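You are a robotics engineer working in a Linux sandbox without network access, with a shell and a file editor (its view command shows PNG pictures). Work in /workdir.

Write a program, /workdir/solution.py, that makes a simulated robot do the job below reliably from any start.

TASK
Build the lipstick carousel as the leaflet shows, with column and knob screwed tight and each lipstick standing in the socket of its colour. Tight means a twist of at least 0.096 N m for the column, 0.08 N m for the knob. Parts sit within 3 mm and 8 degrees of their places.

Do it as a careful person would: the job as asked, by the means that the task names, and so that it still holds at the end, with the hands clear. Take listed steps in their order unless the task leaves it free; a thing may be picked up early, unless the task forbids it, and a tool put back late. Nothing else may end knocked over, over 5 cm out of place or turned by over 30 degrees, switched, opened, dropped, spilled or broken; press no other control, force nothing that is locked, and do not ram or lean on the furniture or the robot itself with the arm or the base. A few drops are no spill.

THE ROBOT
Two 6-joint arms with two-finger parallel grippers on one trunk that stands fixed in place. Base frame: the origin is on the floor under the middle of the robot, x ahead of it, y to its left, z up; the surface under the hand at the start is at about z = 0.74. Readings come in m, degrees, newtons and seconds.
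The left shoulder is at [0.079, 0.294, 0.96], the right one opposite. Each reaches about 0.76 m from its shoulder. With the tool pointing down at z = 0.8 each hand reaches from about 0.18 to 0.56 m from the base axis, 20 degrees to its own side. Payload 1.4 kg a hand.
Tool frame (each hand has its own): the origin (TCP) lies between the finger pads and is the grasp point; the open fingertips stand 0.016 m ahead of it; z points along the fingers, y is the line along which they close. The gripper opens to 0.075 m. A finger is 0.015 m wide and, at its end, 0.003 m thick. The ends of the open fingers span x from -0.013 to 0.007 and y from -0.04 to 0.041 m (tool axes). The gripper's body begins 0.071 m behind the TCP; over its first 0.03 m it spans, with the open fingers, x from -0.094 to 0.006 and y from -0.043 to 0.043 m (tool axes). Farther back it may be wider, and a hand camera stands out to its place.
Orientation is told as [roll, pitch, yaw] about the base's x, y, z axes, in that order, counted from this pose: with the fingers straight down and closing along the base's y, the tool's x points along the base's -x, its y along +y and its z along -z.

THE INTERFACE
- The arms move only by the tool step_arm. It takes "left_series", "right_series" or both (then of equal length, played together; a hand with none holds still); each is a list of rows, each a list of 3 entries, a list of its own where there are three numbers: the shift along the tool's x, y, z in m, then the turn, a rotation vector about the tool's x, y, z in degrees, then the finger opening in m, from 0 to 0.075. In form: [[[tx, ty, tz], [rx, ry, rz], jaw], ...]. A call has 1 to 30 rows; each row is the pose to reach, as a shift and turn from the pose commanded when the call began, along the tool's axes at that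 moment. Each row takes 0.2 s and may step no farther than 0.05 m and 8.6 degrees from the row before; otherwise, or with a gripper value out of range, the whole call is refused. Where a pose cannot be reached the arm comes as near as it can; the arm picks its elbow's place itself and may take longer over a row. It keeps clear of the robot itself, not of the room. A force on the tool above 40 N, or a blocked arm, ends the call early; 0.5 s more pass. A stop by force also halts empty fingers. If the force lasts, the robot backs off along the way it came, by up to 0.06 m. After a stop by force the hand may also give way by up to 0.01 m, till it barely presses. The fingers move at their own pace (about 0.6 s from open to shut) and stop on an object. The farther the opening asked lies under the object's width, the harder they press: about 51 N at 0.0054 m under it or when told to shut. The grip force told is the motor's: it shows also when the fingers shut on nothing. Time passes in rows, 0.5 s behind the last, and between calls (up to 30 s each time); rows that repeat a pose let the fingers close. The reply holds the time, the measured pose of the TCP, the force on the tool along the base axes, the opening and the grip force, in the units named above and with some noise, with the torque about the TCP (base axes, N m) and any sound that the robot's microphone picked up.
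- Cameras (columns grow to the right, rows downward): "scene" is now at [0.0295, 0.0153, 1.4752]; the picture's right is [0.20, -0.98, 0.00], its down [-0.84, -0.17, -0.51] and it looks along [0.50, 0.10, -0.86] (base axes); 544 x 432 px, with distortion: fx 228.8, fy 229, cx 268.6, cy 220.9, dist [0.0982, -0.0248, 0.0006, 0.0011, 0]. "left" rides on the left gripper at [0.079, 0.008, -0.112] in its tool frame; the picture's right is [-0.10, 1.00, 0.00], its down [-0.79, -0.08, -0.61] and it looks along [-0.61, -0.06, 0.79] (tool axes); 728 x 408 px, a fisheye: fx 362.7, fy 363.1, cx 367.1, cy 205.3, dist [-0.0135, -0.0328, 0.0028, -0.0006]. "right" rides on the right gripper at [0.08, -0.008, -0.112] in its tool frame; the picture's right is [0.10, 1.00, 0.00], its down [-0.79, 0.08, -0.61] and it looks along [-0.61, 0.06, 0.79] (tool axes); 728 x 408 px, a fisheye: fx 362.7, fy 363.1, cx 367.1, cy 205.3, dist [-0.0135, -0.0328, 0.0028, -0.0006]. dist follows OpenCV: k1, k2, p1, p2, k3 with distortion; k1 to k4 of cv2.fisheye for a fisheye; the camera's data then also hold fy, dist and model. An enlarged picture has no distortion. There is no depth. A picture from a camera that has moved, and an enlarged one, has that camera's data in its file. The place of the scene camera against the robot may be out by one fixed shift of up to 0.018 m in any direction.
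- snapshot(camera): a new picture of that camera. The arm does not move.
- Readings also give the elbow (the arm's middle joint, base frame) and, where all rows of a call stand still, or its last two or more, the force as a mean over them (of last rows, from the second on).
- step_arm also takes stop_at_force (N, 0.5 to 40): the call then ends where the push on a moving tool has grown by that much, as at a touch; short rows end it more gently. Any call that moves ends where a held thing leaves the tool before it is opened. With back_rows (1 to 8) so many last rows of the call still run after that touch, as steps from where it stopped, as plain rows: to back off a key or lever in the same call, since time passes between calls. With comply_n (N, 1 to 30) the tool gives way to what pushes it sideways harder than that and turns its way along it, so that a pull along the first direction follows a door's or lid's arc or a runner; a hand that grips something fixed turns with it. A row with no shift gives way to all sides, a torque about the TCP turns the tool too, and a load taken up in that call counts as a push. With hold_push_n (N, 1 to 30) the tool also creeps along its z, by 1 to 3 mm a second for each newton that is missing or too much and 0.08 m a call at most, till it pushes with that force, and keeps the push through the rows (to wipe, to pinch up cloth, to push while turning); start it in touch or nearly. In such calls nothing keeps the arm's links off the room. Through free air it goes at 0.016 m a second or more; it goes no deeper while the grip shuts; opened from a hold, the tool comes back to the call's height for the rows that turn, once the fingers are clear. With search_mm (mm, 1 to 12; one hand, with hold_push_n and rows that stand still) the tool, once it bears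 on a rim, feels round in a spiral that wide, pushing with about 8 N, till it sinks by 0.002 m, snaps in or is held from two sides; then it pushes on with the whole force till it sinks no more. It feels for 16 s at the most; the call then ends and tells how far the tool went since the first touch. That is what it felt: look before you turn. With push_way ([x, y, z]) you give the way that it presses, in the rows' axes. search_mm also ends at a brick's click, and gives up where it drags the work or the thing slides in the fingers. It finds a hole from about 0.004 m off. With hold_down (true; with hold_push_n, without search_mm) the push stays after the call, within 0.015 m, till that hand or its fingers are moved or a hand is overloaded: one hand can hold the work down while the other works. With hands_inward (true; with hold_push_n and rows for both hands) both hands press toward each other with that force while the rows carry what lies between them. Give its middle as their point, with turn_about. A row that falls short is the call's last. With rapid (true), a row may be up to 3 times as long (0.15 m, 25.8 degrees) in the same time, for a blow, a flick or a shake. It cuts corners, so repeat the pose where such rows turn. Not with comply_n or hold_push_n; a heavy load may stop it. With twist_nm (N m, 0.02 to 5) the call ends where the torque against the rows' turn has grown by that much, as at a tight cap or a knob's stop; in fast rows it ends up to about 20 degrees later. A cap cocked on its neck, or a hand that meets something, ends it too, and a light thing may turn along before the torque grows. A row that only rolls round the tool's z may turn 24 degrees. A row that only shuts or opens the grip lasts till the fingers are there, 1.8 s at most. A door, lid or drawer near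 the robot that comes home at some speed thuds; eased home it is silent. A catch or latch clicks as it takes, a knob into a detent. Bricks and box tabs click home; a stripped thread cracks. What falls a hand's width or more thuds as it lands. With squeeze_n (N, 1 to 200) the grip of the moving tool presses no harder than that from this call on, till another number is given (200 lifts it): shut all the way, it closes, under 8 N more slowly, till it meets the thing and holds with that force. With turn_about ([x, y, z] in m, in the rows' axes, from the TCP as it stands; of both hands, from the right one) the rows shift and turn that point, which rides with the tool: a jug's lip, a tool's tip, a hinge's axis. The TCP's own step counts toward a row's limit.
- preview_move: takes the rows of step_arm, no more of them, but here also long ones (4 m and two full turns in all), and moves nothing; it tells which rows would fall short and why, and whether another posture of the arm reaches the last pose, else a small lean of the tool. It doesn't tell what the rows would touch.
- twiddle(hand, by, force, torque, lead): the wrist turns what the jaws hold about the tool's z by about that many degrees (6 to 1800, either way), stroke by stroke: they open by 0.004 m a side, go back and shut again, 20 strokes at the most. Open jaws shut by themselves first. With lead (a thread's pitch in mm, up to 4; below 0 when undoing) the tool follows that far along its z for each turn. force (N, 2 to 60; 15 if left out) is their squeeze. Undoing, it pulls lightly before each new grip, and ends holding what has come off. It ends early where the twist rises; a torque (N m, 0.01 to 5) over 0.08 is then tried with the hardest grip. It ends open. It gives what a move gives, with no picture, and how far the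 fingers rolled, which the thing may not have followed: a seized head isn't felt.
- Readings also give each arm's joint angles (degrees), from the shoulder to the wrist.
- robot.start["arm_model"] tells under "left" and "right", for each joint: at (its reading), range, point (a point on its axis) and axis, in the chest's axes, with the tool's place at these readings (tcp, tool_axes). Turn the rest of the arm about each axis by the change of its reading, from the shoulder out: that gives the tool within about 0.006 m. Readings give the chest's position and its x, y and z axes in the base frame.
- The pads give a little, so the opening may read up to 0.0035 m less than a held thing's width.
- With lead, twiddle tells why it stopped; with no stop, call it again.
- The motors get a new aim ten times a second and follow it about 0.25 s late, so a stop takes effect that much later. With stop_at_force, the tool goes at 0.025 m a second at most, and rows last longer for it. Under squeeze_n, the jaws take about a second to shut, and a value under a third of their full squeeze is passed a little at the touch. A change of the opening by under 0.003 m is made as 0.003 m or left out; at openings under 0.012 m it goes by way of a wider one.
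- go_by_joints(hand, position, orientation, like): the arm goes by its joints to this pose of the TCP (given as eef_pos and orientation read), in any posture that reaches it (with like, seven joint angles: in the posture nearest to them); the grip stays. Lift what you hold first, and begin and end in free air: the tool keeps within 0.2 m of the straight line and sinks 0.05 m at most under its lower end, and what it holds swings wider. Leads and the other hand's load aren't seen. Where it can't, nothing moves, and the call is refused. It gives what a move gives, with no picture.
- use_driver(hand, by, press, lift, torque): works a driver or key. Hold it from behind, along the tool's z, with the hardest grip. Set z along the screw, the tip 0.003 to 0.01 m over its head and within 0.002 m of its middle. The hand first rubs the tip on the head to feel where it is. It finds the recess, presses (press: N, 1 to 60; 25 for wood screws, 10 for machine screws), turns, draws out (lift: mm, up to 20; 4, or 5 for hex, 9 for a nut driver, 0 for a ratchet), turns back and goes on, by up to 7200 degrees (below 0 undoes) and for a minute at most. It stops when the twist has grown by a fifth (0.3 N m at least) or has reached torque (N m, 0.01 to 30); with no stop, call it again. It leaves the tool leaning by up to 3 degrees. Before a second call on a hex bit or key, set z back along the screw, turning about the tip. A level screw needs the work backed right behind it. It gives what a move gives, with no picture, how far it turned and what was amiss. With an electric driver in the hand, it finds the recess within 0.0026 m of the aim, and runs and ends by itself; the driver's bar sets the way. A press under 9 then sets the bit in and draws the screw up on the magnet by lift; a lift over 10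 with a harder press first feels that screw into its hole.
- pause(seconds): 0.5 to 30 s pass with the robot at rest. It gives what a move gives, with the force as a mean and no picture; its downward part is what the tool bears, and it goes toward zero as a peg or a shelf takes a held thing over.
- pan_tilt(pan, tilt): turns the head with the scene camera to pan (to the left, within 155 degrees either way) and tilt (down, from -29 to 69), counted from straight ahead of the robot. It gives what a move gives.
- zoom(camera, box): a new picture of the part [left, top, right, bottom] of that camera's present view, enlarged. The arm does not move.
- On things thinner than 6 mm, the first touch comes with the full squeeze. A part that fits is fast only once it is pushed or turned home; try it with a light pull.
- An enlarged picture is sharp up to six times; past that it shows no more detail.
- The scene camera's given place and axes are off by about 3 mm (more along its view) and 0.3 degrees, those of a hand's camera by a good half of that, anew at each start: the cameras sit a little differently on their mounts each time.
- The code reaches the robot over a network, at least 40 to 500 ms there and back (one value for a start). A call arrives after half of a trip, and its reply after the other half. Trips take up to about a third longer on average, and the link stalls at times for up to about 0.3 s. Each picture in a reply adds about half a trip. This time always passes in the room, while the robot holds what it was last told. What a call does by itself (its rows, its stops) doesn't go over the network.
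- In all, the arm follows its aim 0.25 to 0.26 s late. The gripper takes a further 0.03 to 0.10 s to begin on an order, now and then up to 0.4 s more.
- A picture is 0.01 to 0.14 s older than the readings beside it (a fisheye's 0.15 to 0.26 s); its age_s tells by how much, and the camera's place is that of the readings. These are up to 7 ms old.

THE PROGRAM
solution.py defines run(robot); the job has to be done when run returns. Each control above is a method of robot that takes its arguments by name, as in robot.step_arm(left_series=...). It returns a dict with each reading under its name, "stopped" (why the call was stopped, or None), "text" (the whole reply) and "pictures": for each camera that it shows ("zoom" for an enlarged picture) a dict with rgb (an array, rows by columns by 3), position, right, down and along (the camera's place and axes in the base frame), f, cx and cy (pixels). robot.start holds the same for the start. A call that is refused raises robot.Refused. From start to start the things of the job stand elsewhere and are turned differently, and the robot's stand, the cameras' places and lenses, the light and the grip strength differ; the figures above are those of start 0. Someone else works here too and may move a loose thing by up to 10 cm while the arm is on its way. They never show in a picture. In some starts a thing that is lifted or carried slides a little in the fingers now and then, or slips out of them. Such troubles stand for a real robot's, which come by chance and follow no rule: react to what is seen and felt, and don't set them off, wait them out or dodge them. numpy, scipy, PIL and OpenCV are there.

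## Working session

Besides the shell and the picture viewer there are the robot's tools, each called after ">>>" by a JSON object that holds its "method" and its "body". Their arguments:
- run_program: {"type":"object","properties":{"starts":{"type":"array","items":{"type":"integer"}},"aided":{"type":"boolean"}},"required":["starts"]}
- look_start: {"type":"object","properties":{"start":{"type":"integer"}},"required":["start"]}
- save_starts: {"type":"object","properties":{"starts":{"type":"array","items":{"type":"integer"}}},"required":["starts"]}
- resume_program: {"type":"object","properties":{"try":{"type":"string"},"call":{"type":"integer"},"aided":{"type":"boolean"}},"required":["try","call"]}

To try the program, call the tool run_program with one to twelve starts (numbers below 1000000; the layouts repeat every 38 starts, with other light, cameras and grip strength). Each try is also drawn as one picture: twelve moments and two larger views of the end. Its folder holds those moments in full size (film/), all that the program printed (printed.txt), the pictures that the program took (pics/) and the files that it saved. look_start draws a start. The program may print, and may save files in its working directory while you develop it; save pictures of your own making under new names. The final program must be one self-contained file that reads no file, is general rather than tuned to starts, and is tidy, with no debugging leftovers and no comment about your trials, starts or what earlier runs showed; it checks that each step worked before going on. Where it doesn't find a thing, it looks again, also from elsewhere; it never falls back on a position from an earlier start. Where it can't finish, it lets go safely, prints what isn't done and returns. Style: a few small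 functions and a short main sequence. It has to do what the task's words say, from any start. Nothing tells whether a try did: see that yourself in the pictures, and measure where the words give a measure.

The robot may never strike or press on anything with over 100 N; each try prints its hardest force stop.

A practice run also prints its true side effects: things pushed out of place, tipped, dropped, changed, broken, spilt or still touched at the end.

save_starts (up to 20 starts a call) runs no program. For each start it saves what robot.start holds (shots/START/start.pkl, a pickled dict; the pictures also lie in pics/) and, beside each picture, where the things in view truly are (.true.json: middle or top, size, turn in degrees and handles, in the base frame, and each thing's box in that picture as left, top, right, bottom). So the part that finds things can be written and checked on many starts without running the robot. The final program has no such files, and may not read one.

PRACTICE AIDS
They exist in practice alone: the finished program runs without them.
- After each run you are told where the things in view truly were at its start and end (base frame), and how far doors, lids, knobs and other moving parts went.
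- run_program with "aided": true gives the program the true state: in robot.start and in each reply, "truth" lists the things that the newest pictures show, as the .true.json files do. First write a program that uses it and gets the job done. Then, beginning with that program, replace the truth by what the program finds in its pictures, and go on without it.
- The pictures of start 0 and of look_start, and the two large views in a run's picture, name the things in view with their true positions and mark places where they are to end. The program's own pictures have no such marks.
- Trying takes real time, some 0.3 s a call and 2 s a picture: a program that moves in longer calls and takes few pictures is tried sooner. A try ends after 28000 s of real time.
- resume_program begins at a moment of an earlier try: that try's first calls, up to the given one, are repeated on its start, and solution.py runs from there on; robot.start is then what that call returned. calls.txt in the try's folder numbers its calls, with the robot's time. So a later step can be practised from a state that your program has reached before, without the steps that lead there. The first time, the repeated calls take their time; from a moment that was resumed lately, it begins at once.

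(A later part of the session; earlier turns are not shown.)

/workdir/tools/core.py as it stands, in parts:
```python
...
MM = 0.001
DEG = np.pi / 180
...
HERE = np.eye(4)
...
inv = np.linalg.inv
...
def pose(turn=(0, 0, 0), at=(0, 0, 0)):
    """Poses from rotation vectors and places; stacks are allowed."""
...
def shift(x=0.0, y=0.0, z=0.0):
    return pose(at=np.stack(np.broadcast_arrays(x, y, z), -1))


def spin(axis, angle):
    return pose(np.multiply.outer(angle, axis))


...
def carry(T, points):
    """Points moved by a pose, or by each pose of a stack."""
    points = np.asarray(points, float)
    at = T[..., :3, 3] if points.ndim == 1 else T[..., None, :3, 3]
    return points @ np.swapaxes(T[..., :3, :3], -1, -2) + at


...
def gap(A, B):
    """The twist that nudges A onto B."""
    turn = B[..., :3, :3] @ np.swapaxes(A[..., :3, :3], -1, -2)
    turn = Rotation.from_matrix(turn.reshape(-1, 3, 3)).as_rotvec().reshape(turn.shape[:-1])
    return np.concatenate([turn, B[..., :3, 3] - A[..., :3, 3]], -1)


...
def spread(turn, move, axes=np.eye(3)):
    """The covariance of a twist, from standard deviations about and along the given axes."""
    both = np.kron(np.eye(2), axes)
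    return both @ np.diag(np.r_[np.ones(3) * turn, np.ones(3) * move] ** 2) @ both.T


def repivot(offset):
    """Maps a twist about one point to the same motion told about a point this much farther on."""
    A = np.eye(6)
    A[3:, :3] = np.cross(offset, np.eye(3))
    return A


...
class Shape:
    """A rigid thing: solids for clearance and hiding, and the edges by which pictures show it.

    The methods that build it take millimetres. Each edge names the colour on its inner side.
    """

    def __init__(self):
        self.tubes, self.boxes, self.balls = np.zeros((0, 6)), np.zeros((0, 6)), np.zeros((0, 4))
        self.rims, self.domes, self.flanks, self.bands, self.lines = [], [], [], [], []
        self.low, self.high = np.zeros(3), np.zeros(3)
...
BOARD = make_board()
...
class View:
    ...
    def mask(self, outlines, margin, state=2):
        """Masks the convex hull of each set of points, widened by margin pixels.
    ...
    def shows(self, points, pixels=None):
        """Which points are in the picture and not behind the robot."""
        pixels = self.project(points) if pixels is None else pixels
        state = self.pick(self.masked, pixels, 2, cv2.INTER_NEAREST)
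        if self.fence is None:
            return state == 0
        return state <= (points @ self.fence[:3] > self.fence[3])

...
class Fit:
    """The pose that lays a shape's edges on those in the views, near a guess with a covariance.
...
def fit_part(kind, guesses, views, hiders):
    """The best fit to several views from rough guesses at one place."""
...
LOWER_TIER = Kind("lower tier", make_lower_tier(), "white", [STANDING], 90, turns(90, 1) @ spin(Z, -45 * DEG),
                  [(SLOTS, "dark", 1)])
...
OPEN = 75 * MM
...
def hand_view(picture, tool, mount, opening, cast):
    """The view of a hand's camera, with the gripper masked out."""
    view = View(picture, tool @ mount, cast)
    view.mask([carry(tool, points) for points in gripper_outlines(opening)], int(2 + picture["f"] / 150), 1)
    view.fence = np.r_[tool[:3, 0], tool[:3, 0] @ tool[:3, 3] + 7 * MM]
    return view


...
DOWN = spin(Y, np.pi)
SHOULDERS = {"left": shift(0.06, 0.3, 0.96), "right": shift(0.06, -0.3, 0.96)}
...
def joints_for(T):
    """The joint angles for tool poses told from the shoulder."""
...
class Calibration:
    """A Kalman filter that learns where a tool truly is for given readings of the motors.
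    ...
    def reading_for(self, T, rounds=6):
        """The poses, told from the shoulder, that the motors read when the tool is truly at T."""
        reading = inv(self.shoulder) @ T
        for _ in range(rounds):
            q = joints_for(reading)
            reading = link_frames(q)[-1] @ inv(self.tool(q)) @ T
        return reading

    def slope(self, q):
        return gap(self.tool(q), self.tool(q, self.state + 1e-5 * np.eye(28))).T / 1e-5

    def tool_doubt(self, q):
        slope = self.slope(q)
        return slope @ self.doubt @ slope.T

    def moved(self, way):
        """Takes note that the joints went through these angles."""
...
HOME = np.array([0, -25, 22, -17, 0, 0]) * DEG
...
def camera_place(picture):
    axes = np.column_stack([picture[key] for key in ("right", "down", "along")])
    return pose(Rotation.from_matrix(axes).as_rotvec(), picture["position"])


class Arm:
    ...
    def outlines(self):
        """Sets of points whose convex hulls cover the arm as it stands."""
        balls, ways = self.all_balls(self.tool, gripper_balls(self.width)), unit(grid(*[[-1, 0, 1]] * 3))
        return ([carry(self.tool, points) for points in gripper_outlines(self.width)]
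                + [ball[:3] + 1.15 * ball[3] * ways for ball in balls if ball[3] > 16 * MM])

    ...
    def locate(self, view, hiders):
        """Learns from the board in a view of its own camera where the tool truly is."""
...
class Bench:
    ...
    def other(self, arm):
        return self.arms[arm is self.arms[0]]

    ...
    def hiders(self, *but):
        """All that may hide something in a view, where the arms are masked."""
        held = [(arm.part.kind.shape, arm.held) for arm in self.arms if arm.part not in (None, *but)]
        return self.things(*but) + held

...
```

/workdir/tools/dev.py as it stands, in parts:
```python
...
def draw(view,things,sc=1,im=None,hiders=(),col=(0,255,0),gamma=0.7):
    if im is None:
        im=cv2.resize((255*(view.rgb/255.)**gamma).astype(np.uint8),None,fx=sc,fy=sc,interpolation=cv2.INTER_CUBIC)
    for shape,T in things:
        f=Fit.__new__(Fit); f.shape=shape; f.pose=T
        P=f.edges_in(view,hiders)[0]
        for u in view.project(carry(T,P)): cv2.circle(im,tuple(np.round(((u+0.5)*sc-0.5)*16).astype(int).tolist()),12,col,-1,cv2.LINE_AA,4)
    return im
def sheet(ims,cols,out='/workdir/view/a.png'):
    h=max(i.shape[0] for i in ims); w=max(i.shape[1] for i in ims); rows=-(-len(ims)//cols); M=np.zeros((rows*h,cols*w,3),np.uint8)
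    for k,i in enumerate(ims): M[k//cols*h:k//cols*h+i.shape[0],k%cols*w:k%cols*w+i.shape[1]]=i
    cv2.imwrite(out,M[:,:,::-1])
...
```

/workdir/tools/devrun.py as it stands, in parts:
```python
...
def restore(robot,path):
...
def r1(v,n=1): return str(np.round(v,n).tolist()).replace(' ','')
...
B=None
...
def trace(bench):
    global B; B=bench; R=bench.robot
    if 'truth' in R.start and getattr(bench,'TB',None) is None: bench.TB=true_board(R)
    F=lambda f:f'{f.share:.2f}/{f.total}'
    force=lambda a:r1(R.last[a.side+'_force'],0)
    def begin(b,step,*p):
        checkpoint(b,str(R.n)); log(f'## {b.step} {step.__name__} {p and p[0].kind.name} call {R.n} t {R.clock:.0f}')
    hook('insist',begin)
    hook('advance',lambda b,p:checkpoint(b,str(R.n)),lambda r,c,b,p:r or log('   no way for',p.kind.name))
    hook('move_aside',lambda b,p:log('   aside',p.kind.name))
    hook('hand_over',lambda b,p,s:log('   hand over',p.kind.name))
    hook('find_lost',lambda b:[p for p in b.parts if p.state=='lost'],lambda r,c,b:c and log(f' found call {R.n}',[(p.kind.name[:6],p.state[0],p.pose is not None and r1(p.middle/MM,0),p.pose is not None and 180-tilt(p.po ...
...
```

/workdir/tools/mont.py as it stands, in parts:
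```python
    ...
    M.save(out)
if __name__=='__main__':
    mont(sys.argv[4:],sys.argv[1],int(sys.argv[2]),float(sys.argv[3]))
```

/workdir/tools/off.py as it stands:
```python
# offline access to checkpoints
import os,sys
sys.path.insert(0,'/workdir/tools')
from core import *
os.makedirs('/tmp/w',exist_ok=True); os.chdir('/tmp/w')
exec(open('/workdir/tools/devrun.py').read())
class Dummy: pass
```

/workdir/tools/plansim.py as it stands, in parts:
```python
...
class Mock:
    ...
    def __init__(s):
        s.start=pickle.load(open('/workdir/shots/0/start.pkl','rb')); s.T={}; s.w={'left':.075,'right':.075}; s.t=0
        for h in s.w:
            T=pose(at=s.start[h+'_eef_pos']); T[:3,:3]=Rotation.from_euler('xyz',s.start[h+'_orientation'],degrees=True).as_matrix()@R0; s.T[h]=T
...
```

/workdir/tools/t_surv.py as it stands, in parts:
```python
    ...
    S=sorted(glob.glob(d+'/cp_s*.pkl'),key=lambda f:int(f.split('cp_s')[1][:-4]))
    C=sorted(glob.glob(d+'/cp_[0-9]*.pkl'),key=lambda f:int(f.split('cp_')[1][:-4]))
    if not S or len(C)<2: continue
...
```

```bash
cd /workdir; export PYTHONPATH=$PYTHONPATH:/workdir/tools OMP_NUM_THREADS=1; cat > tools/t_121.py <<'EOF'
from off import *
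import dev
T=shift(-.001,.344,0)@spin(Z,(-24+45)*DEG)
ims=[]
for cp in sys.argv[1:]:
  b=restore(Dummy(),f'/workdir/runs/043_start121/cp_{cp}.pkl'); print(cp,[r1(a.calibration.state[:6]/DEG)+r1(a.calibration.state[10:16]*U) for a in b.arms])
  for v in b.views:
    if v.arm.side=='right' and not v.shows(carry(T,LOWER_TIER.inside)).mean()>.5: continue
    f=fit_part(LOWER_TIER,[(T,True)],[v],[]) ; B=Fit(BOARD,HERE,spread(.01*DEG,.05*MM),[v],b.hiders()[2:],3*MM)
    print('  ',v.arm.side,v.located,r1(v.place[:3,3]/MM,0),f'board {B.share:.2f} {B.total}',f and (round(f.share,2),f.total,r1(gap(T,f.pose)*U)))
    ims.append(dev.draw(v,[(BOARD,HERE),(LOWER_TIER.shape,T)]))
dev.sheet(ims[:8],2)
EOF
python tools/t_121.py v201 s46 s159 s210 s286
```

```text
v201 ['[-0.2,-1.2,-1.1,-2.9,-1.4,1.1][-0.7,0.7,-0.1,-8.5,-6.0,7.6]', '[0.5,0.8,0.3,2.3,-1.6,-2.2][1.4,-1.1,0.0,7.4,-1.8,2.5]']
   left False [-138.0,226.0,81.0] board 0.06 34 (np.float64(0.27), 622, '[0.0,-0.0,-24.7,-3.8,-4.3,1.0]')
s46 ['[-0.3,-0.4,-0.9,-3.3,-1.8,1.5][-0.4,-0.4,-0.0,-9.1,-4.1,9.1]', '[0.5,0.2,0.6,1.9,-1.5,-2.3][0.9,-0.7,0.1,7.6,-2.4,7.6]']
   right False [23.0,-457.0,257.0] board 0.06 340 (np.float64(0.24), 266, '[-0.0,0.0,6.9,3.1,4.4,0.1]')
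   left True [-240.0,69.0,257.0] board 0.59 269 None
   left False [-256.0,178.0,255.0] board 0.19 437 None
   left False [-268.0,213.0,278.0] board 0.22 185 (np.float64(0.71), 376, '[-0.3,0.1,-0.5,9.7,1.7,-2.3]')
   left False [-214.0,270.0,241.0] board 0.17 186 (np.float64(0.74), 471, '[-0.3,0.0,-0.7,11.3,-1.5,-2.8]')
   left False [-162.0,177.0,202.0] board 0.11 442 (np.float64(0.37), 370, '[0.1,0.1,6.5,1.0,-5.5,-2.2]')
s159 ['[-0.2,-1.1,-1.3,-2.9,-1.5,1.1][-0.6,0.7,-0.1,-8.8,-6.0,7.6]', '[0.5,0.7,0.3,2.3,-1.6,-2.2][1.4,-1.1,0.0,7.4,-1.8,2.6]']
   right True [-25.0,-275.0,256.0] board 0.86 415 (np.float64(0.71), 489, '[0.0,-0.0,0.1,-0.2,2.1,-0.0]')
   right True [23.0,-456.0,256.0] board 0.84 401 (np.float64(0.41), 440, '[0.0,-0.0,27.5,-0.6,-1.8,-0.1]')
   left True [-240.0,69.0,255.0] board 0.66 221 None
   left False [-255.0,182.0,257.0] board 0.18 374 None
   left False [-269.0,212.0,278.0] board 0.23 173 (np.float64(0.7), 385, '[-0.3,0.1,-0.6,7.3,3.2,-3.5]')
   left True [-214.0,268.0,241.0] board 0.40 173 (np.float64(0.81), 468, '[-0.2,0.3,-1.1,8.5,-1.0,-5.1]')
   left True [-158.0,105.0,199.0] board 0.53 356 (np.float64(0.4), 491, '[0.0,0.1,2.8,3.4,-2.9,-2.0]')
s210 ['[-0.2,-1.2,-1.1,-2.9,-1.4,1.1][-0.7,0.7,-0.1,-8.5,-6.0,7.6]', '[0.5,0.8,0.3,2.3,-1.6,-2.2][1.4,-1.1,0.0,7.4,-1.8,2.5]']
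   left False [-218.0,214.0,247.0] board 0.17 157 (np.float64(0.81), 446, '[-0.2,0.2,-0.7,8.8,2.1,-3.8]')
   left False [-282.0,420.0,207.0] board 0.16 503 (np.float64(0.7), 423, '[-0.1,0.2,0.1,6.1,4.4,-3.7]')
   left False [-144.0,90.0,207.0] board 0.28 103 (np.float64(0.72), 429, '[-0.3,0.1,-1.1,8.4,-0.6,-5.0]')
s286 ['[-0.2,-1.4,-1.4,-2.6,-1.4,1.0][-0.7,0.9,-0.0,-8.2,-6.9,5.1]', '[0.5,0.8,0.3,2.2,-1.6,-2.2][1.5,-1.1,0.0,7.4,-1.8,2.5]']
   left False [-221.0,214.0,249.0] board 0.18 174 (np.float64(0.83), 457, '[-0.2,0.2,-0.3,7.6,2.7,-2.9]')
   left False [-283.0,421.0,207.0] board 0.19 514 (np.float64(0.73), 475, '[-0.1,0.2,0.0,5.3,5.1,-3.6]')
   left False [-144.0,88.0,206.0] board 0.22 115 (np.float64(0.71), 477, '[-0.3,0.2,-0.9,8.5,-1.0,-4.8]')
```

```bash
cd /workdir; export PYTHONPATH=$PYTHONPATH:/workdir/tools OMP_NUM_THREADS=1; python tools/t_121.py s46 s210 > /dev/null
```

```text
(no output)
```

View /workdir/view/a.png

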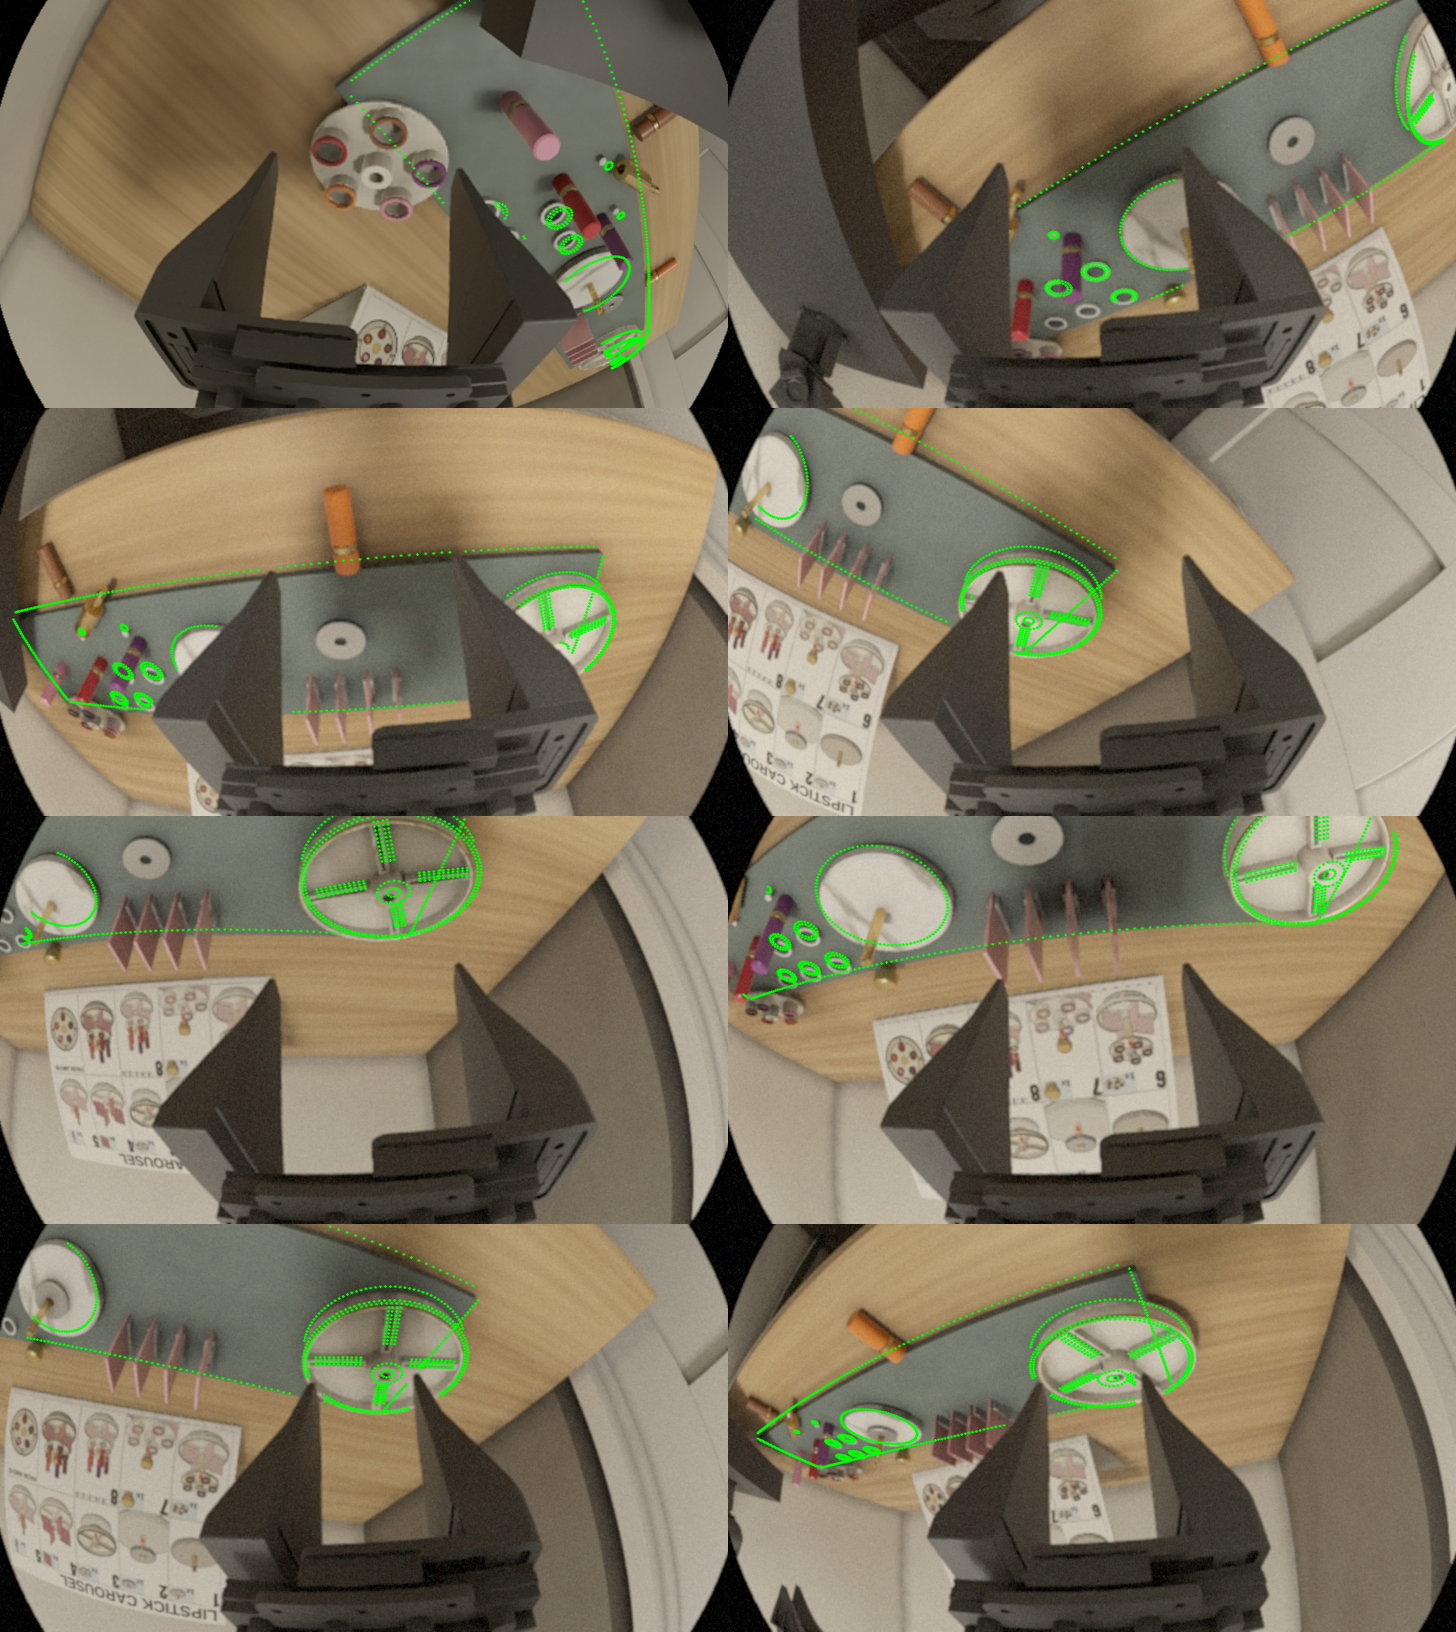

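```bash
cd /workdir; ls runs/043_start121/pics | head -20; cat runs/043_start121/pics/$(ls runs/043_start121/pics | grep json | grep left | sed -n 2p) | head -c 900; echo; head -30 runs/043_start121/calls.txt | cut -c1-150; sed -n 1,9p tools/dev.py; cat src/10_geometry.py
```

```text
000_left.json
000_left.png
000_right.json
000_right.png
000_scene.json
000_scene.png
007_left.json
007_left.png
011_left.json
011_left.png
015_left.json
015_left.png
020_right.json
020_right.png
025_right.json
025_right.png
029_right.json
029_right.png
033_right.json
033_right.png
{"position": [0.2826, 0.0018, 0.9893], "right": [0.9046, 0.4253, 0.0305], "down": [0.2066, -0.4997, 0.8412], "along": [0.373, -0.7546, -0.5399], "f": 362.7, "cx": 367.1, "cy": 205.3, "fy": 363.1, "dist": [-0.0135, -0.0328, 0.0028, -0.0006], "model": "fisheye", "age_s": 0.222}
1 4.5 s step_arm
2 8.4 s step_arm
3 14.5 s step_arm
4 15.9 s pause
5 16.2 s snapshot
6 20.4 s step_arm
7 21.7 s pause
8 22.1 s snapshot
9 26.8 s step_arm
10 28.2 s pause
11 28.5 s snapshot
12 35.1 s step_arm
13 38.6 s step_arm
14 40.0 s pause
15 40.4 s snapshot
16 45.2 s step_arm
17 46.5 s pause
18 46.9 s snapshot
19 52.1 s step_arm
20 53.5 s pause
21 53.8 s snapshot
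22 60.0 s step_arm
23 61.4 s pause
24 61.8 s snapshot
25 68.5 s step_arm
26 69.9 s pause
27 70.3 s snapshot
28 73.9 s step_arm
29 75.2 s pause
30 75.6 s snapshot
import sys; sys.path.insert(0,'/workdir/tools')
import pickle, json, time, glob
from core import *
import core
import cam
np.set_printoptions(linewidth=200,suppress=True,precision=2)
R0=np.diag([-1.,1,-1])
def readpose(r,h):
    T=pose(at=r[h+'_eef_pos']); T[:3,:3]=Rotation.from_euler('xyz',r[h+'_orientation'],degrees=True).as_matrix()@R0; return T
"""Builds the lipstick carousel: ring, lower tier, dividers, column, upper tier, knob, lipsticks.

All places are 4x4 poses in the board's frame: the origin is where the post's axis meets the
board's top, x points away from the robot, z up. Lengths are in metres, angles in radians.
"""
import collections
import contextlib
import functools

import cv2
import numpy as np
from scipy import ndimage
from scipy.optimize import linear_sum_assignment
from scipy.sparse.csgraph import dijkstra
from scipy.spatial.distance import cdist
from scipy.spatial.transform import Rotation

MM = 0.001
DEG = np.pi / 180
X, Y, Z = np.eye(3)
HERE = np.eye(4)
RANDOM = np.random.default_rng(0)
inv = np.linalg.inv
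norm = np.linalg.norm


# ---------------------------------------------------------------- poses

def unit(v):
    return v / (norm(v, axis=-1, keepdims=True) + 1e-12)


def pose(turn=(0, 0, 0), at=(0, 0, 0)):
    """Poses from rotation vectors and places; stacks are allowed."""
    turn, at = np.broadcast_arrays(np.asarray(turn, float), np.asarray(at, float))
    T = np.tile(np.eye(4), turn.shape[:-1] + (1, 1))
    T[..., :3, :3] = Rotation.from_rotvec(turn.reshape(-1, 3).copy()).as_matrix().reshape(turn.shape + (3,))
    T[..., :3, 3] = at
    return T


def shift(x=0.0, y=0.0, z=0.0):
    return pose(at=np.stack(np.broadcast_arrays(x, y, z), -1))


def spin(axis, angle):
    return pose(np.multiply.outer(angle, axis))


def frame(z, at, x=X):
    """The pose at a place with this z axis and its x axis as near to the given one as may be."""
    z = unit(np.asarray(z, float))
    y = np.cross(z, x)
    y = unit(y if norm(y) > 1e-3 else np.cross(z, Y + Z / 2))
    T = pose(at=at)
    T[:3, :3] = np.column_stack([np.cross(y, z), y, z])
    return T


def carry(T, points):
    """Points moved by a pose, or by each pose of a stack."""
    points = np.asarray(points, float)
    at = T[..., :3, 3] if points.ndim == 1 else T[..., None, :3, 3]
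    return points @ np.swapaxes(T[..., :3, :3], -1, -2) + at


def nudge(T, twist):
    """A pose turned about its own origin by twist[:3] and shifted by twist[3:], in outer axes."""
    twist = np.asarray(twist, float)
    out = pose(twist[..., :3]) @ T
    out[..., :3, 3] = T[..., :3, 3] + twist[..., 3:]
    return out


def gap(A, B):
    """The twist that nudges A onto B."""
    turn = B[..., :3, :3] @ np.swapaxes(A[..., :3, :3], -1, -2)
    turn = Rotation.from_matrix(turn.reshape(-1, 3, 3)).as_rotvec().reshape(turn.shape[:-1])
    return np.concatenate([turn, B[..., :3, 3] - A[..., :3, 3]], -1)


def between(A, B, step, turn=6 * DEG):
    """Poses on the straight way from A to B, at most a step or a turn apart; B is the last."""
    twist = gap(A, B)
    count = int(np.ceil(max(norm(twist[:3]) / turn, norm(twist[3:]) / step, 1)))
    return nudge(A, np.outer(np.arange(1, count + 1) / count, twist))


def spread(turn, move, axes=np.eye(3)):
    """The covariance of a twist, from standard deviations about and along the given axes."""
    both = np.kron(np.eye(2), axes)
    return both @ np.diag(np.r_[np.ones(3) * turn, np.ones(3) * move] ** 2) @ both.T


def repivot(offset):
    """Maps a twist about one point to the same motion told about a point this much farther on."""
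    A = np.eye(6)
    A[3:, :3] = np.cross(offset, np.eye(3))
    return A


def grid(*axes):
    """All combinations of the given values, one in each row."""
    return np.stack(np.meshgrid(*axes, indexing="ij"), -1).reshape(-1, len(axes))


def circle(count):
    turn = np.arange(count) * 2 * np.pi / count
    return np.column_stack([np.cos(turn), np.sin(turn), 0 * turn])


def shortest_way(cost):
    """The nodes of the cheapest way from node 0 to node 1, or None."""
    length, before = dijkstra(cost, indices=1, return_predecessors=True)
    if np.isinf(length[0]):
        return None
    way = [0]
    while way[-1] != 1:
        way.append(before[way[-1]])
    return way


class Trouble(Exception):
    """A step did not work out."""
```

```bash
cd /workdir; export PYTHONPATH=$PYTHONPATH:/workdir/tools OMP_NUM_THREADS=1; cat > tools/t_replay.py <<'EOF'
# replays the self-calibration over the pictures of the first survey
from off import *
import glob,json,core,time
from PIL import Image
def load(f):
    p=json.load(open(f)); p['rgb']=np.array(Image.open(f[:-4]+'png').convert('RGB')); return p
def replay(d,count=16,verbose=False,base=None):
    C=sorted(glob.glob(d+'/cp_[0-9]*.pkl'),key=lambda f:int(f.split('cp_')[1][:-4]))
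    b=restore(Dummy(),C[0]); out=[]
    for a in b.arms:
        a.shoulder=a.calibration.shoulder; a.calibration=Calibration(a.shoulder); a.q=HOME; a.width=OPEN
    files=[f for f in sorted(glob.glob(d+'/pics/*.json'),key=lambda f:int(os.path.basename(f).split('_')[0])) if 'true' not in f and 'scene' not in f and '000_' not in f]
    last=int(C[1].split('cp_')[1][:-4]) if len(C)>1 else 999
    for f in files[:count]:
        n=int(os.path.basename(f).split('_')[0]); a=b.arms['right' in f]; p=load(f)
        nominal=NOMINAL[a.side]
        q=joints_for(inv(SHOULDERS[a.side])@camera_place(p)@inv(nominal)); a.calibration.moved([a.q,q]); a.q=q
        v=hand_view(p,a.tool,a.mount,OPEN,a.cast); v.mask(b.other(a).outlines(),2); v.arm=a
        T0=v.place.copy(); D=a.calibration.tool_doubt(a.q); sg=np.sqrt(np.diag(D))*U
        t=time.process_time(); v.located=a.locate(v,[]); t=time.process_time()-t
        B=Fit(BOARD,HERE,spread(.01*DEG,.05*MM),[v],[],2*MM)
        if verbose: print(n,a.side,v.located,r1(v.place[:3,3]/MM,0),f'{B.share:.2f}/{B.total}','sigma',r1(sg),'jump',r1(gap(T0,v.place)*U),f'{t:.1f}s')
        out.append((n,v,B))
    return b,out
s=pickle.load(open('/workdir/shots/0/start.pkl','rb')); NOMINAL={}
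for h in ('left','right'):
    T=pose(at=s[h+'_eef_pos']); T[:3,:3]=Rotation.from_euler('xyz',s[h+'_orientation'],degrees=True).as_matrix(); NOMINAL[h]=inv(T@DOWN)@camera_place(s['pictures'][h])
if __name__=='__main__':
    for d in [d for a in sys.argv[2:] for d in sorted(glob.glob('/workdir/runs/'+a))]:
        b,out=replay(d,int(sys.argv[1]),len(sys.argv)==3 and '*' not in sys.argv[2])
        print(d[-12:],' '.join(f"{v.arm.side[0]}{B.share*100:.0f}{'' if v.located else '!'}" for n,v,B in out),flush=True)
EOF
python tools/t_replay.py 28 043_start121
```

```text
7 left True [-231.0,6.0,237.0] 0.53/472 sigma [2.6,3.1,2.7,16.9,16.9,18.0] jump [-2.9,-3.4,0.4,-0.4,-16.0,8.1] 0.9s
11 left True [-170.0,112.0,237.0] 0.51/469 sigma [0.2,0.2,0.1,1.2,1.3,1.2] jump [0.3,0.0,0.0,0.1,0.0,-0.4] 0.0s
15 left True [-237.0,-45.0,230.0] 0.57/520 sigma [0.1,0.2,0.1,0.8,0.9,0.9] jump [0.1,0.0,-0.1,-0.4,-1.3,-0.8] 0.1s
20 right True [-2.0,-204.0,306.0] 0.95/346 sigma [2.9,2.7,2.7,15.7,16.5,14.4] jump [-2.5,-0.6,-1.7,-1.8,-8.4,13.4] 0.9s
25 right True [132.0,-113.0,292.0] 0.83/483 sigma [0.2,0.2,0.1,1.4,1.4,1.4] jump [-0.0,0.1,0.1,-0.5,0.9,-0.5] 0.0s
29 right True [50.0,-116.0,255.0] 0.94/204 sigma [0.2,0.2,0.1,1.5,2.0,1.7] jump [-0.1,0.1,-0.0,-1.8,2.0,0.4] 0.0s
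33 right True [14.0,-216.0,255.0] 0.87/265 sigma [0.3,0.2,0.1,1.2,1.7,1.6] jump [-0.1,-0.1,-0.1,0.9,-0.0,0.1] 0.0s
37 right False [22.0,-457.0,257.0] 0.06/358 sigma [0.3,0.4,0.1,2.4,1.2,1.6] jump [0.0,0.0,0.0,0.0,0.0,0.0] 0.0s
41 right True [50.0,-299.0,255.0] 0.92/371 sigma [0.2,0.2,0.1,1.5,0.9,1.0] jump [0.4,0.3,-0.0,-1.3,0.4,-0.2] 0.1s
47 left True [-241.0,66.0,257.0] 0.70/270 sigma [0.2,0.2,0.1,1.2,0.9,1.1] jump [-0.1,-0.3,0.2,-1.1,-0.2,0.9] 0.0s
51 left False [-257.0,175.0,257.0] 0.13/447 sigma [0.2,0.1,0.1,1.1,1.1,1.0] jump [0.0,0.0,0.0,0.0,0.0,0.0] 0.0s
55 left False [-269.0,210.0,281.0] 0.13/187 sigma [0.2,0.2,0.1,1.9,2.0,1.4] jump [0.0,0.0,0.0,0.0,0.0,0.0] 0.0s
58 left False [-215.0,268.0,246.0] 0.15/188 sigma [0.2,0.2,0.1,1.8,1.7,1.6] jump [0.0,0.0,0.0,0.0,0.0,0.0] 0.0s
62 left False [-163.0,176.0,205.0] 0.11/442 sigma [0.2,0.2,0.1,1.3,1.2,1.4] jump [0.0,0.0,0.0,0.0,0.0,0.0] 0.0s
67 right True [-135.0,-199.0,270.0] 0.84/514 sigma [0.1,0.1,0.1,0.8,0.9,0.7] jump [-0.1,0.1,-0.0,0.1,0.1,-0.1] 0.0s
71 right True [-74.0,-343.0,286.0] 0.74/369 sigma [0.1,0.2,0.1,0.9,0.7,0.7] jump [0.3,-0.1,-0.1,0.7,1.1,-0.7] 0.0s
75 right True [-40.0,-180.0,269.0] 0.84/144 sigma [0.1,0.2,0.1,0.9,0.8,0.7] jump [-0.0,0.2,-0.0,-0.7,-0.6,-0.4] 0.0s
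79 right True [138.0,-232.0,258.0] 0.63/116 sigma [0.1,0.2,0.1,1.0,0.9,0.7] jump [0.2,0.2,0.0,0.8,0.1,-0.1] 0.0s
83 right True [-161.0,-75.0,263.0] 0.91/292 sigma [0.1,0.1,0.1,0.7,0.8,0.6] jump [-0.0,-0.2,0.1,0.1,0.4,0.3] 0.0s
88 right False [-69.0,-525.0,296.0] 0.05/62 sigma [0.2,0.2,0.1,0.9,0.8,0.8] jump [0.0,0.0,0.0,0.0,0.0,0.0] 0.0s
92 right True [93.0,-143.0,279.0] 0.89/251 sigma [0.1,0.1,0.1,0.7,0.7,0.7] jump [0.0,0.0,0.1,-0.3,0.1,-0.6] 0.0s
95 right True [-16.0,-142.0,278.0] 0.76/161 sigma [0.1,0.1,0.1,0.7,0.7,0.6] jump [-0.0,-0.0,-0.1,0.2,0.2,0.5] 0.0s
100 right True [-24.0,-424.0,279.0] 0.87/487 sigma [0.1,0.1,0.1,0.7,0.7,0.7] jump [0.1,0.1,-0.1,-0.5,-0.4,0.1] 0.0s
103 right True [55.0,-346.0,279.0] 0.93/339 sigma [0.1,0.1,0.1,0.5,0.5,0.5] jump [-0.0,-0.0,-0.1,0.0,0.2,-0.1] 0.0s
108 left True [-263.0,21.0,250.0] 0.58/456 sigma [0.1,0.1,0.1,0.7,0.7,0.8] jump [0.1,-0.0,-0.1,-0.4,-1.0,-0.1] 0.0s
111 left True [-252.0,-8.0,251.0] 0.74/433 sigma [0.1,0.1,0.1,1.1,1.2,0.8] jump [0.1,0.2,-0.1,-2.5,-2.6,-1.2] 0.1s
114 left True [-248.0,190.0,253.0] 0.69/94 sigma [0.2,0.1,0.1,1.1,1.2,1.1] jump [0.1,0.0,0.0,-3.5,0.7,-0.1] 0.0s
118 left True [-183.0,158.0,221.0] 0.56/160 sigma [0.1,0.1,0.1,0.7,0.8,0.9] jump [0.0,0.0,-0.1,-1.4,-2.0,0.2] 0.0s
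043_start121 l53 l51 l57 r95 r83 r94 r87 r6! r92 l70 l13! l13! l15! l11! r84 r74 r84 r63 r91 r5! r89 r76 r87 r93 l58 l74 l69 l56
```

```bash
cd /workdir; export PYTHONPATH=$PYTHONPATH:/workdir/tools OMP_NUM_THREADS=1; (timeout 570 python tools/t_replay.py 16 '043*' '041_start8[013]' '040*' '039*' > /tmp/a.txt 2>&1 &  timeout 570 python tools/t_replay.py 16 '038*' '037*' '036*' '035*' '033*' > /tmp/b.txt 2>&1; wait); cat /tmp/a.txt /tmp/b.txt | cut -c1-200; cat >> tools/t_replay.py <<'EOF'
EOF
python - <<'EOF'
import sys; sys.argv=['x']
from t_replay import *
import dev
b,out=replay('/workdir/runs/043_start121',3)
dev.sheet([dev.draw(v,[(BOARD,HERE)],sc=2) for n,v,B in out[:2]],1)
EOF
```

```text
043_start121 l53 l51 l57 r95 r83 r94 r87 r6! r92 l70 l13! l13! l15! l11! r84 r74
/043_start82 l91 l81 r94 r83 r0! r91 r82 r81 r85 l81 l80 l71 l79 l87 r84 l77
/043_start83 l79 l81 r96 r92 r81 r81 r82 r93 l87 l67 l12! l55 l7! r80 l61 l54
/043_start84 l79 l84 r90 r70 r98 r80 r72 r83 r91 l83 l86 l75 l66 l88 r87 r68
/041_start80 l88 l80 r96 r87 r100 r79 r89 r93 r87 l79 l82 l77 l71 l90 l87 r86
/041_start81 l75 l87 r87 r79 r75 r83 r84 r80 r83 l81 l70 l74 l62 l73 r75 r80
/041_start83 l78 l80 r93 r90 r82 r84 r82 r92 l83 l66 l74 l54 l8! r81 r93 r84
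/040_start76 l96 l85 r96 r78 r0! r86 r83 r93 r82 l88 l80 l67 l59 l87 l84 l91
/040_start77 l87 l81 r85 r82 r0! r89 r85 r90 r79 l84 l81 l79 l56 l85 l62 l91
/040_start78 l94 l81 r94 r86 r72 r82 r85 r88 r91 l94 l62 l60 l86 l90 r69 l79
/040_start79 l81 l88 r85 r72 r81 r73 r93 r100 r82 l83 l85 l60 l29! l88 r89 l57
/039_start20 l90 l84 r83 r74 r70 r86 r74 r78 r81 l86 l69 l88 l57 l84 r90 r81
/039_start21 l88 l92 r79 r83 r80 r79 r94 r89 r83 l93 l68 l64 l84 l84 l73 r80
/039_start22 l94 l81 r91 r75 r77 r92 r72 r85 r82 l95 l81 l73 l84 l89 l93 l58
/039_start23 l96 l85 r81 r75 r73 r83 r61 r70 r82 l88 l83 l67 l68 l87 l77 l94
/038_start16 
/038_start17 
/038_start18 
/038_start19 
/037_start12 
/037_start13 
/037_start14 
/037_start15 
/036_start10 
/036_start11 
s/036_start8 
s/036_start9 
s/035_start4 
s/035_start5 
s/035_start8 
s/033_start6 
s/033_start7 
```

View /workdir/view/a.png

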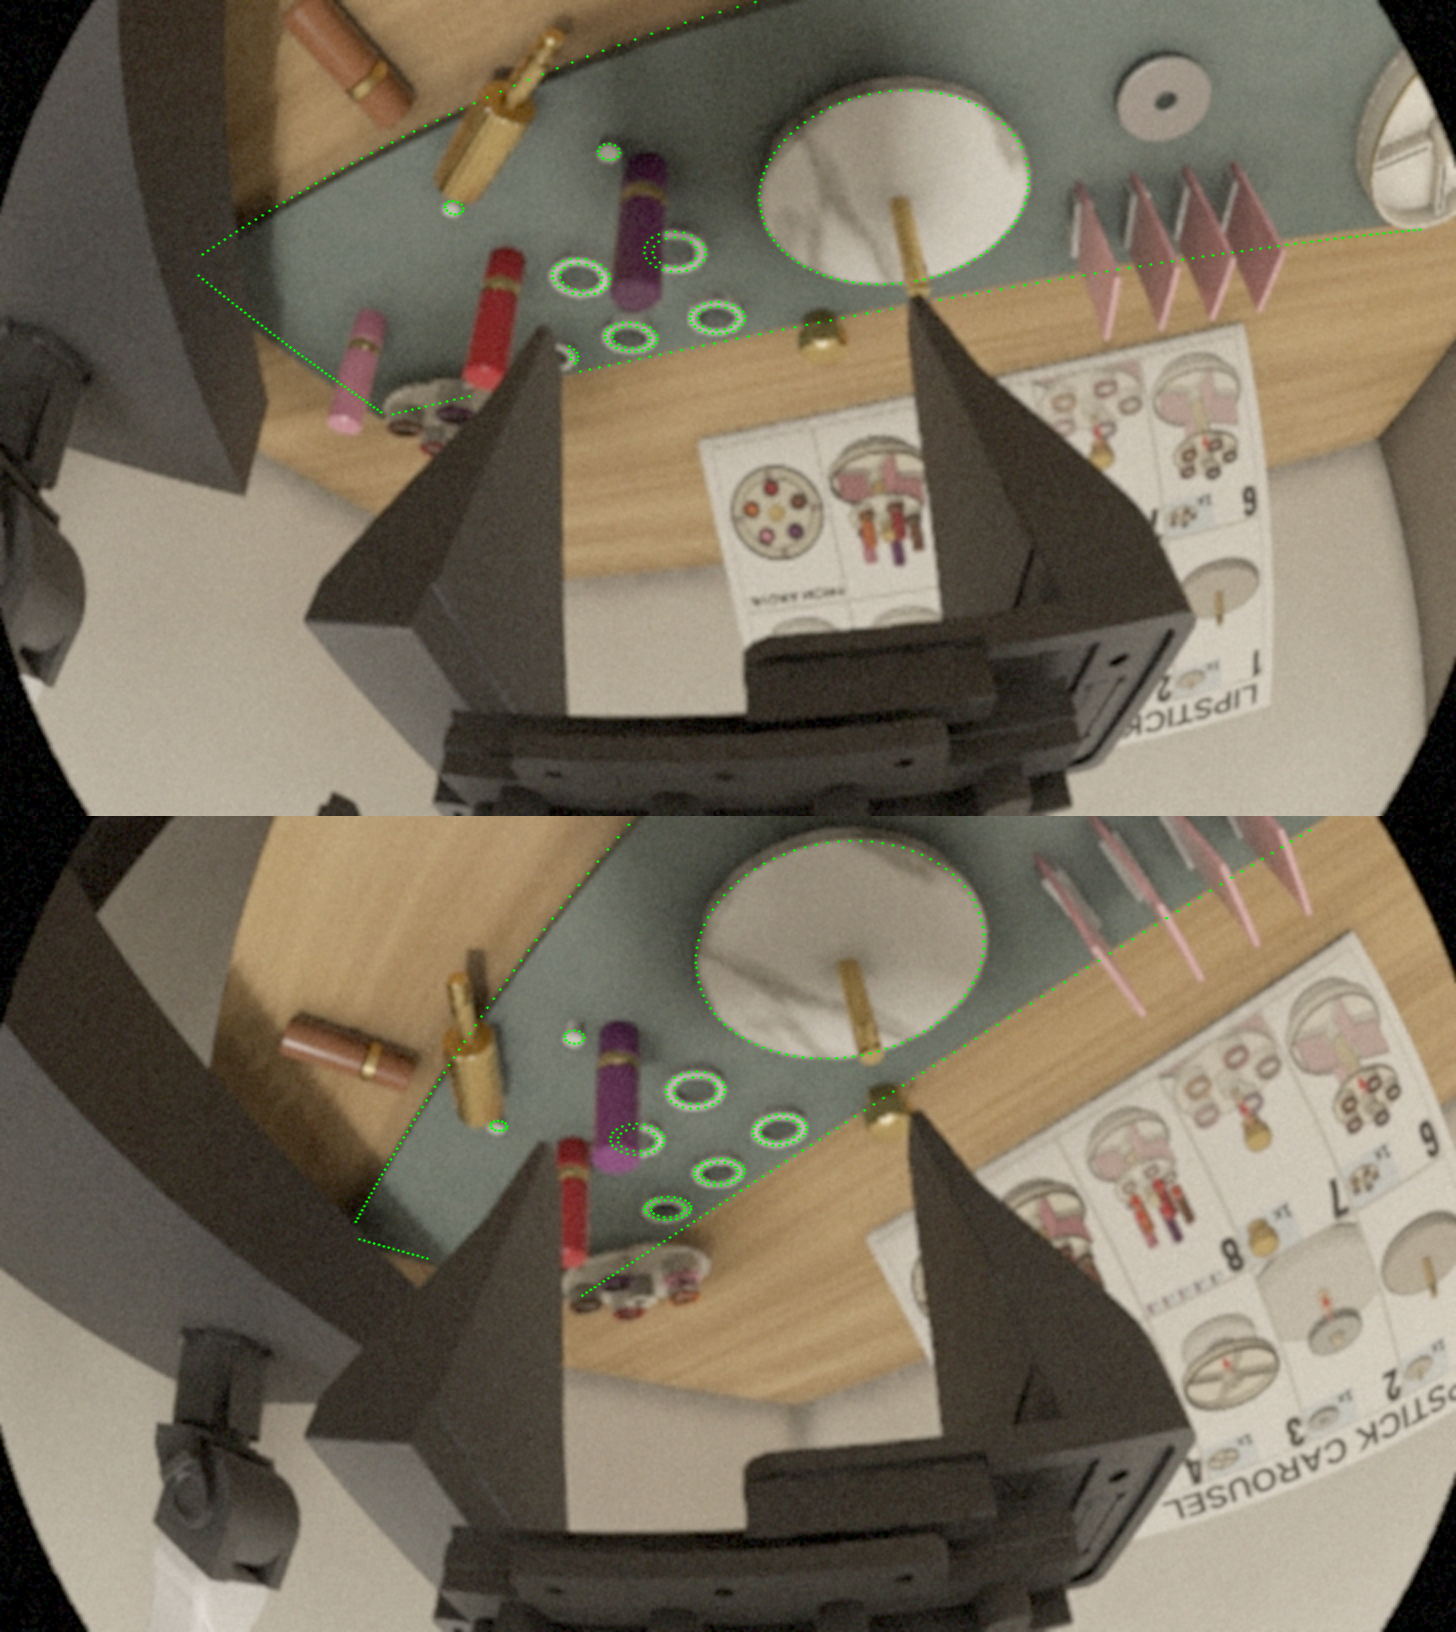

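```bash
cd /workdir; export PYTHONPATH=$PYTHONPATH:/workdir/tools OMP_NUM_THREADS=1; cat > tools/t_wide.py <<'EOF'
import sys; A=sys.argv[1:]; sys.argv=['x']
from t_replay import *
for d in A:
  b,out=replay('/workdir/runs/'+d,16)
  for n,v,B in out:
    if B.share>.72: continue
    a=v.arm; T=v.place@inv(a.mount); q=joints_for(a.calibration.reading_for(T)); S=a.calibration.slope(q); tb=repivot(-T[:3,3])
    row=[]
    for k,reach in((.02,6),(.02,12),(.1,6),(.1,12),(.1,18),(1,12)):
        D=tb@(k*S@np.diag(Calibration.DOUBT**2)@S.T)@tb.T
        f=Fit(BOARD,HERE,D,[v],[],reach*MM); row.append(f'{f.share:.2f}'+r1(gap(v.place,inv(f.pose)@v.place)[3:]/MM,0).replace('.0',''))
    print(d[4:],n,a.side[0],f'{B.share:.2f}/{B.total}',*row)
EOF
python tools/t_wide.py 043_start121 043_start83 041_start83 040_start79 040_start77 043_start82 039_start23 040_start78
```

```text
start121 7 l 0.53/472 0.68[-0,-3,-2] 0.68[-0,-3,-2] 0.75[-2,-5,-3] 0.75[-2,-5,-3] 0.76[-2,-5,-3] 0.76[-2,-5,-3]
start121 11 l 0.51/469 0.62[-1,-3,-1] 0.63[-1,-3,-1] 0.71[-3,-5,-2] 0.71[-3,-5,-2] 0.71[-3,-5,-2] 0.71[-3,-5,-3]
start121 15 l 0.57/520 0.64[-0,-3,-2] 0.60[-0,-2,-1] 0.66[-1,-4,-2] 0.66[-0,-4,-2] 0.66[-0,-4,-2] 0.66[-1,-4,-2]
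start121 37 r 0.06/358 0.29[-1,-1,1] 0.70[-2,1,-1] 0.27[1,-2,5] 0.71[-2,1,-2] 0.68[-1,3,-4] 0.70[-2,1,-3]
start121 47 l 0.70/270 0.73[-1,-1,-0] 0.74[-1,-1,-0] 0.79[-1,-3,-1] 0.79[-1,-3,-1] 0.79[-1,-3,-1] 0.77[-1,-4,-2]
start121 51 l 0.13/447 0.34[2,-2,-1] 0.55[-3,-2,-2] 0.40[5,-4,1] 0.61[-5,-3,-3] 0.60[-4,-3,-3] 0.62[-6,-4,-4]
start121 55 l 0.13/187 0.25[-1,-0,1] 0.56[-2,0,-2] 0.21[-1,-1,1] 0.59[-2,2,-2] 0.71[-8,-4,-3] 0.56[4,16,-1]
start121 58 l 0.15/188 0.20[1,-1,-1] 0.56[-4,-0,-3] 0.20[1,-2,-3] 0.59[-7,-2,-4] 0.58[-7,-2,-4] 0.59[-11,-6,-4]
start121 62 l 0.11/442 0.14[-1,0,0] 0.50[-4,-0,-1] 0.17[-3,-0,1] 0.65[-8,-6,-3] 0.64[-8,-6,-2] 0.65[-9,-7,-3]
start83 46 l 0.67/189 0.68[-0,0,0] 0.67[-0,-0,-0] 0.67[-0,0,0] 0.65[-0,0,0] 0.69[-0,0,0] 0.66[-0,-0,0]
start83 51 l 0.11/199 0.48[1,-1,-3] 0.64[-4,-1,-3] 0.48[1,-1,-3] 0.65[-5,-3,-3] 0.67[-5,-3,-3] 0.67[-6,-6,-3]
start83 56 l 0.55/480 0.55[-0,-1,0] 0.54[-0,-1,0] 0.55[-0,-1,1] 0.54[-0,-1,0] 0.54[-0,-1,0] 0.54[-0,-1,1]
start83 62 l 0.07/446 0.08[0,0,1] 0.68[-7,-0,-2] 0.07[-1,0,2] 0.74[-9,-2,-4] 0.75[-9,-2,-4] 0.75[-10,-2,-4]
start83 72 l 0.61/520 0.61[-1,0,0] 0.62[-1,0,0] 0.61[-1,0,0] 0.62[-1,0,-0] 0.63[-1,0,-0] 0.62[-1,0,-0]
start83 76 l 0.56/111 0.55[0,0,-0] 0.54[0,0,-0] 0.56[0,0,0] 0.55[0,0,0] 0.55[0,0,0] 0.55[0,-0,2]
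start83 46 l 0.65/188 0.65[-0,-0,-0] 0.68[-0,-0,-0] 0.66[-0,-0,-1] 0.67[-0,-0,-1] 0.65[-0,-0,-1] 0.66[-0,-1,-1]
start83 55 l 0.54/477 0.53[0,-0,0] 0.54[0,-0,0] 0.55[-0,-1,0] 0.55[0,-1,0] 0.55[0,-1,0] 0.54[0,-0,0]
start83 60 l 0.07/454 0.65[-5,-1,-2] 0.73[-5,-1,-2] 0.52[-4,-0,-2] 0.76[-6,-1,-3] 0.75[-6,-1,-3] 0.73[-7,-2,-3]
start79 57 l 0.61/89 0.56[-0,0,-0] 0.60[-0,0,0] 0.55[-0,0,-0] 0.58[-0,0,-0] 0.60[-0,1,-0] 0.61[-2,3,-3]
start79 61 l 0.26/73 0.40[-0,-0,-0] 0.40[-0,-0,-0] 0.41[-0,-0,-0] 0.39[-0,-0,-0] 0.33[1,-3,-1] 0.38[-0,-1,-1]
start79 74 l 0.56/289 0.58[-0,1,-1] 0.56[-0,0,-1] 0.57[-0,1,-1] 0.59[-0,1,-1] 0.57[-0,1,-1] 0.58[-0,1,-1]
start77 25 r 0.00/0 0.00[0,0,0] 0.00[0,0,0] 0.00[0,0,0] 0.00[0,0,0] 0.00[0,0,0] 0.00[0,0,0]
start77 57 l 0.55/129 0.56[-0,-0,-0] 0.55[-0,-0,-0] 0.57[-0,-0,-0] 0.56[-0,-0,-0] 0.56[-0,-0,-0] 0.56[-1,-0,-0]
start77 64 l 0.62/115 0.65[-1,0,-2] 0.65[-1,0,-1] 0.63[-1,1,-2] 0.63[-1,1,-2] 0.64[-1,1,-2] 0.65[-4,2,-1]
start82 25 r 0.00/0 0.00[0,0,0] 0.00[0,0,0] 0.00[0,0,0] 0.00[0,0,0] 0.00[0,0,0] 0.00[0,0,0]
start82 52 l 0.70/142 0.73[0,-0,0] 0.71[0,-0,0] 0.70[0,-0,1] 0.72[0,-1,1] 0.70[0,-0,1] 0.71[1,-1,1]
start23 33 r 0.62/117 0.61[-0,-1,0] 0.62[-0,-1,0] 0.61[-0,-2,1] 0.60[0,-2,1] 0.61[-0,-2,1] 0.61[-0,-4,1]
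start23 37 r 0.71/211 0.72[0,0,-1] 0.73[0,0,-1] 0.71[1,-0,-1] 0.72[1,-0,-1] 0.72[1,-0,-1] 0.71[1,-1,-2]
start23 55 l 0.69/91 0.68[0,0,0] 0.69[-0,0,0] 0.70[0,0,0] 0.73[0,0,0] 0.70[0,0,0] 0.72[1,0,2]
start23 59 l 0.70/131 0.71[1,-1,-1] 0.68[1,-1,-1] 0.72[1,-1,-1] 0.71[1,-1,-1] 0.72[1,-1,-1] 0.72[1,-1,-0]
start78 50 l 0.61/183 0.63[0,1,0] 0.63[0,1,0] 0.63[1,1,0] 0.64[0,0,0] 0.62[1,1,0] 0.64[1,1,1]
start78 55 l 0.60/136 0.63[0,0,0] 0.63[0,0,0] 0.62[0,0,1] 0.61[0,0,1] 0.63[0,0,1] 0.62[0,1,0]
start78 68 r 0.68/251 0.70[-0,-0,-1] 0.71[-0,-0,-1] 0.70[-0,-1,-2] 0.71[-0,-1,-2] 0.66[1,2,-4] 0.70[-0,-1,-2]
```

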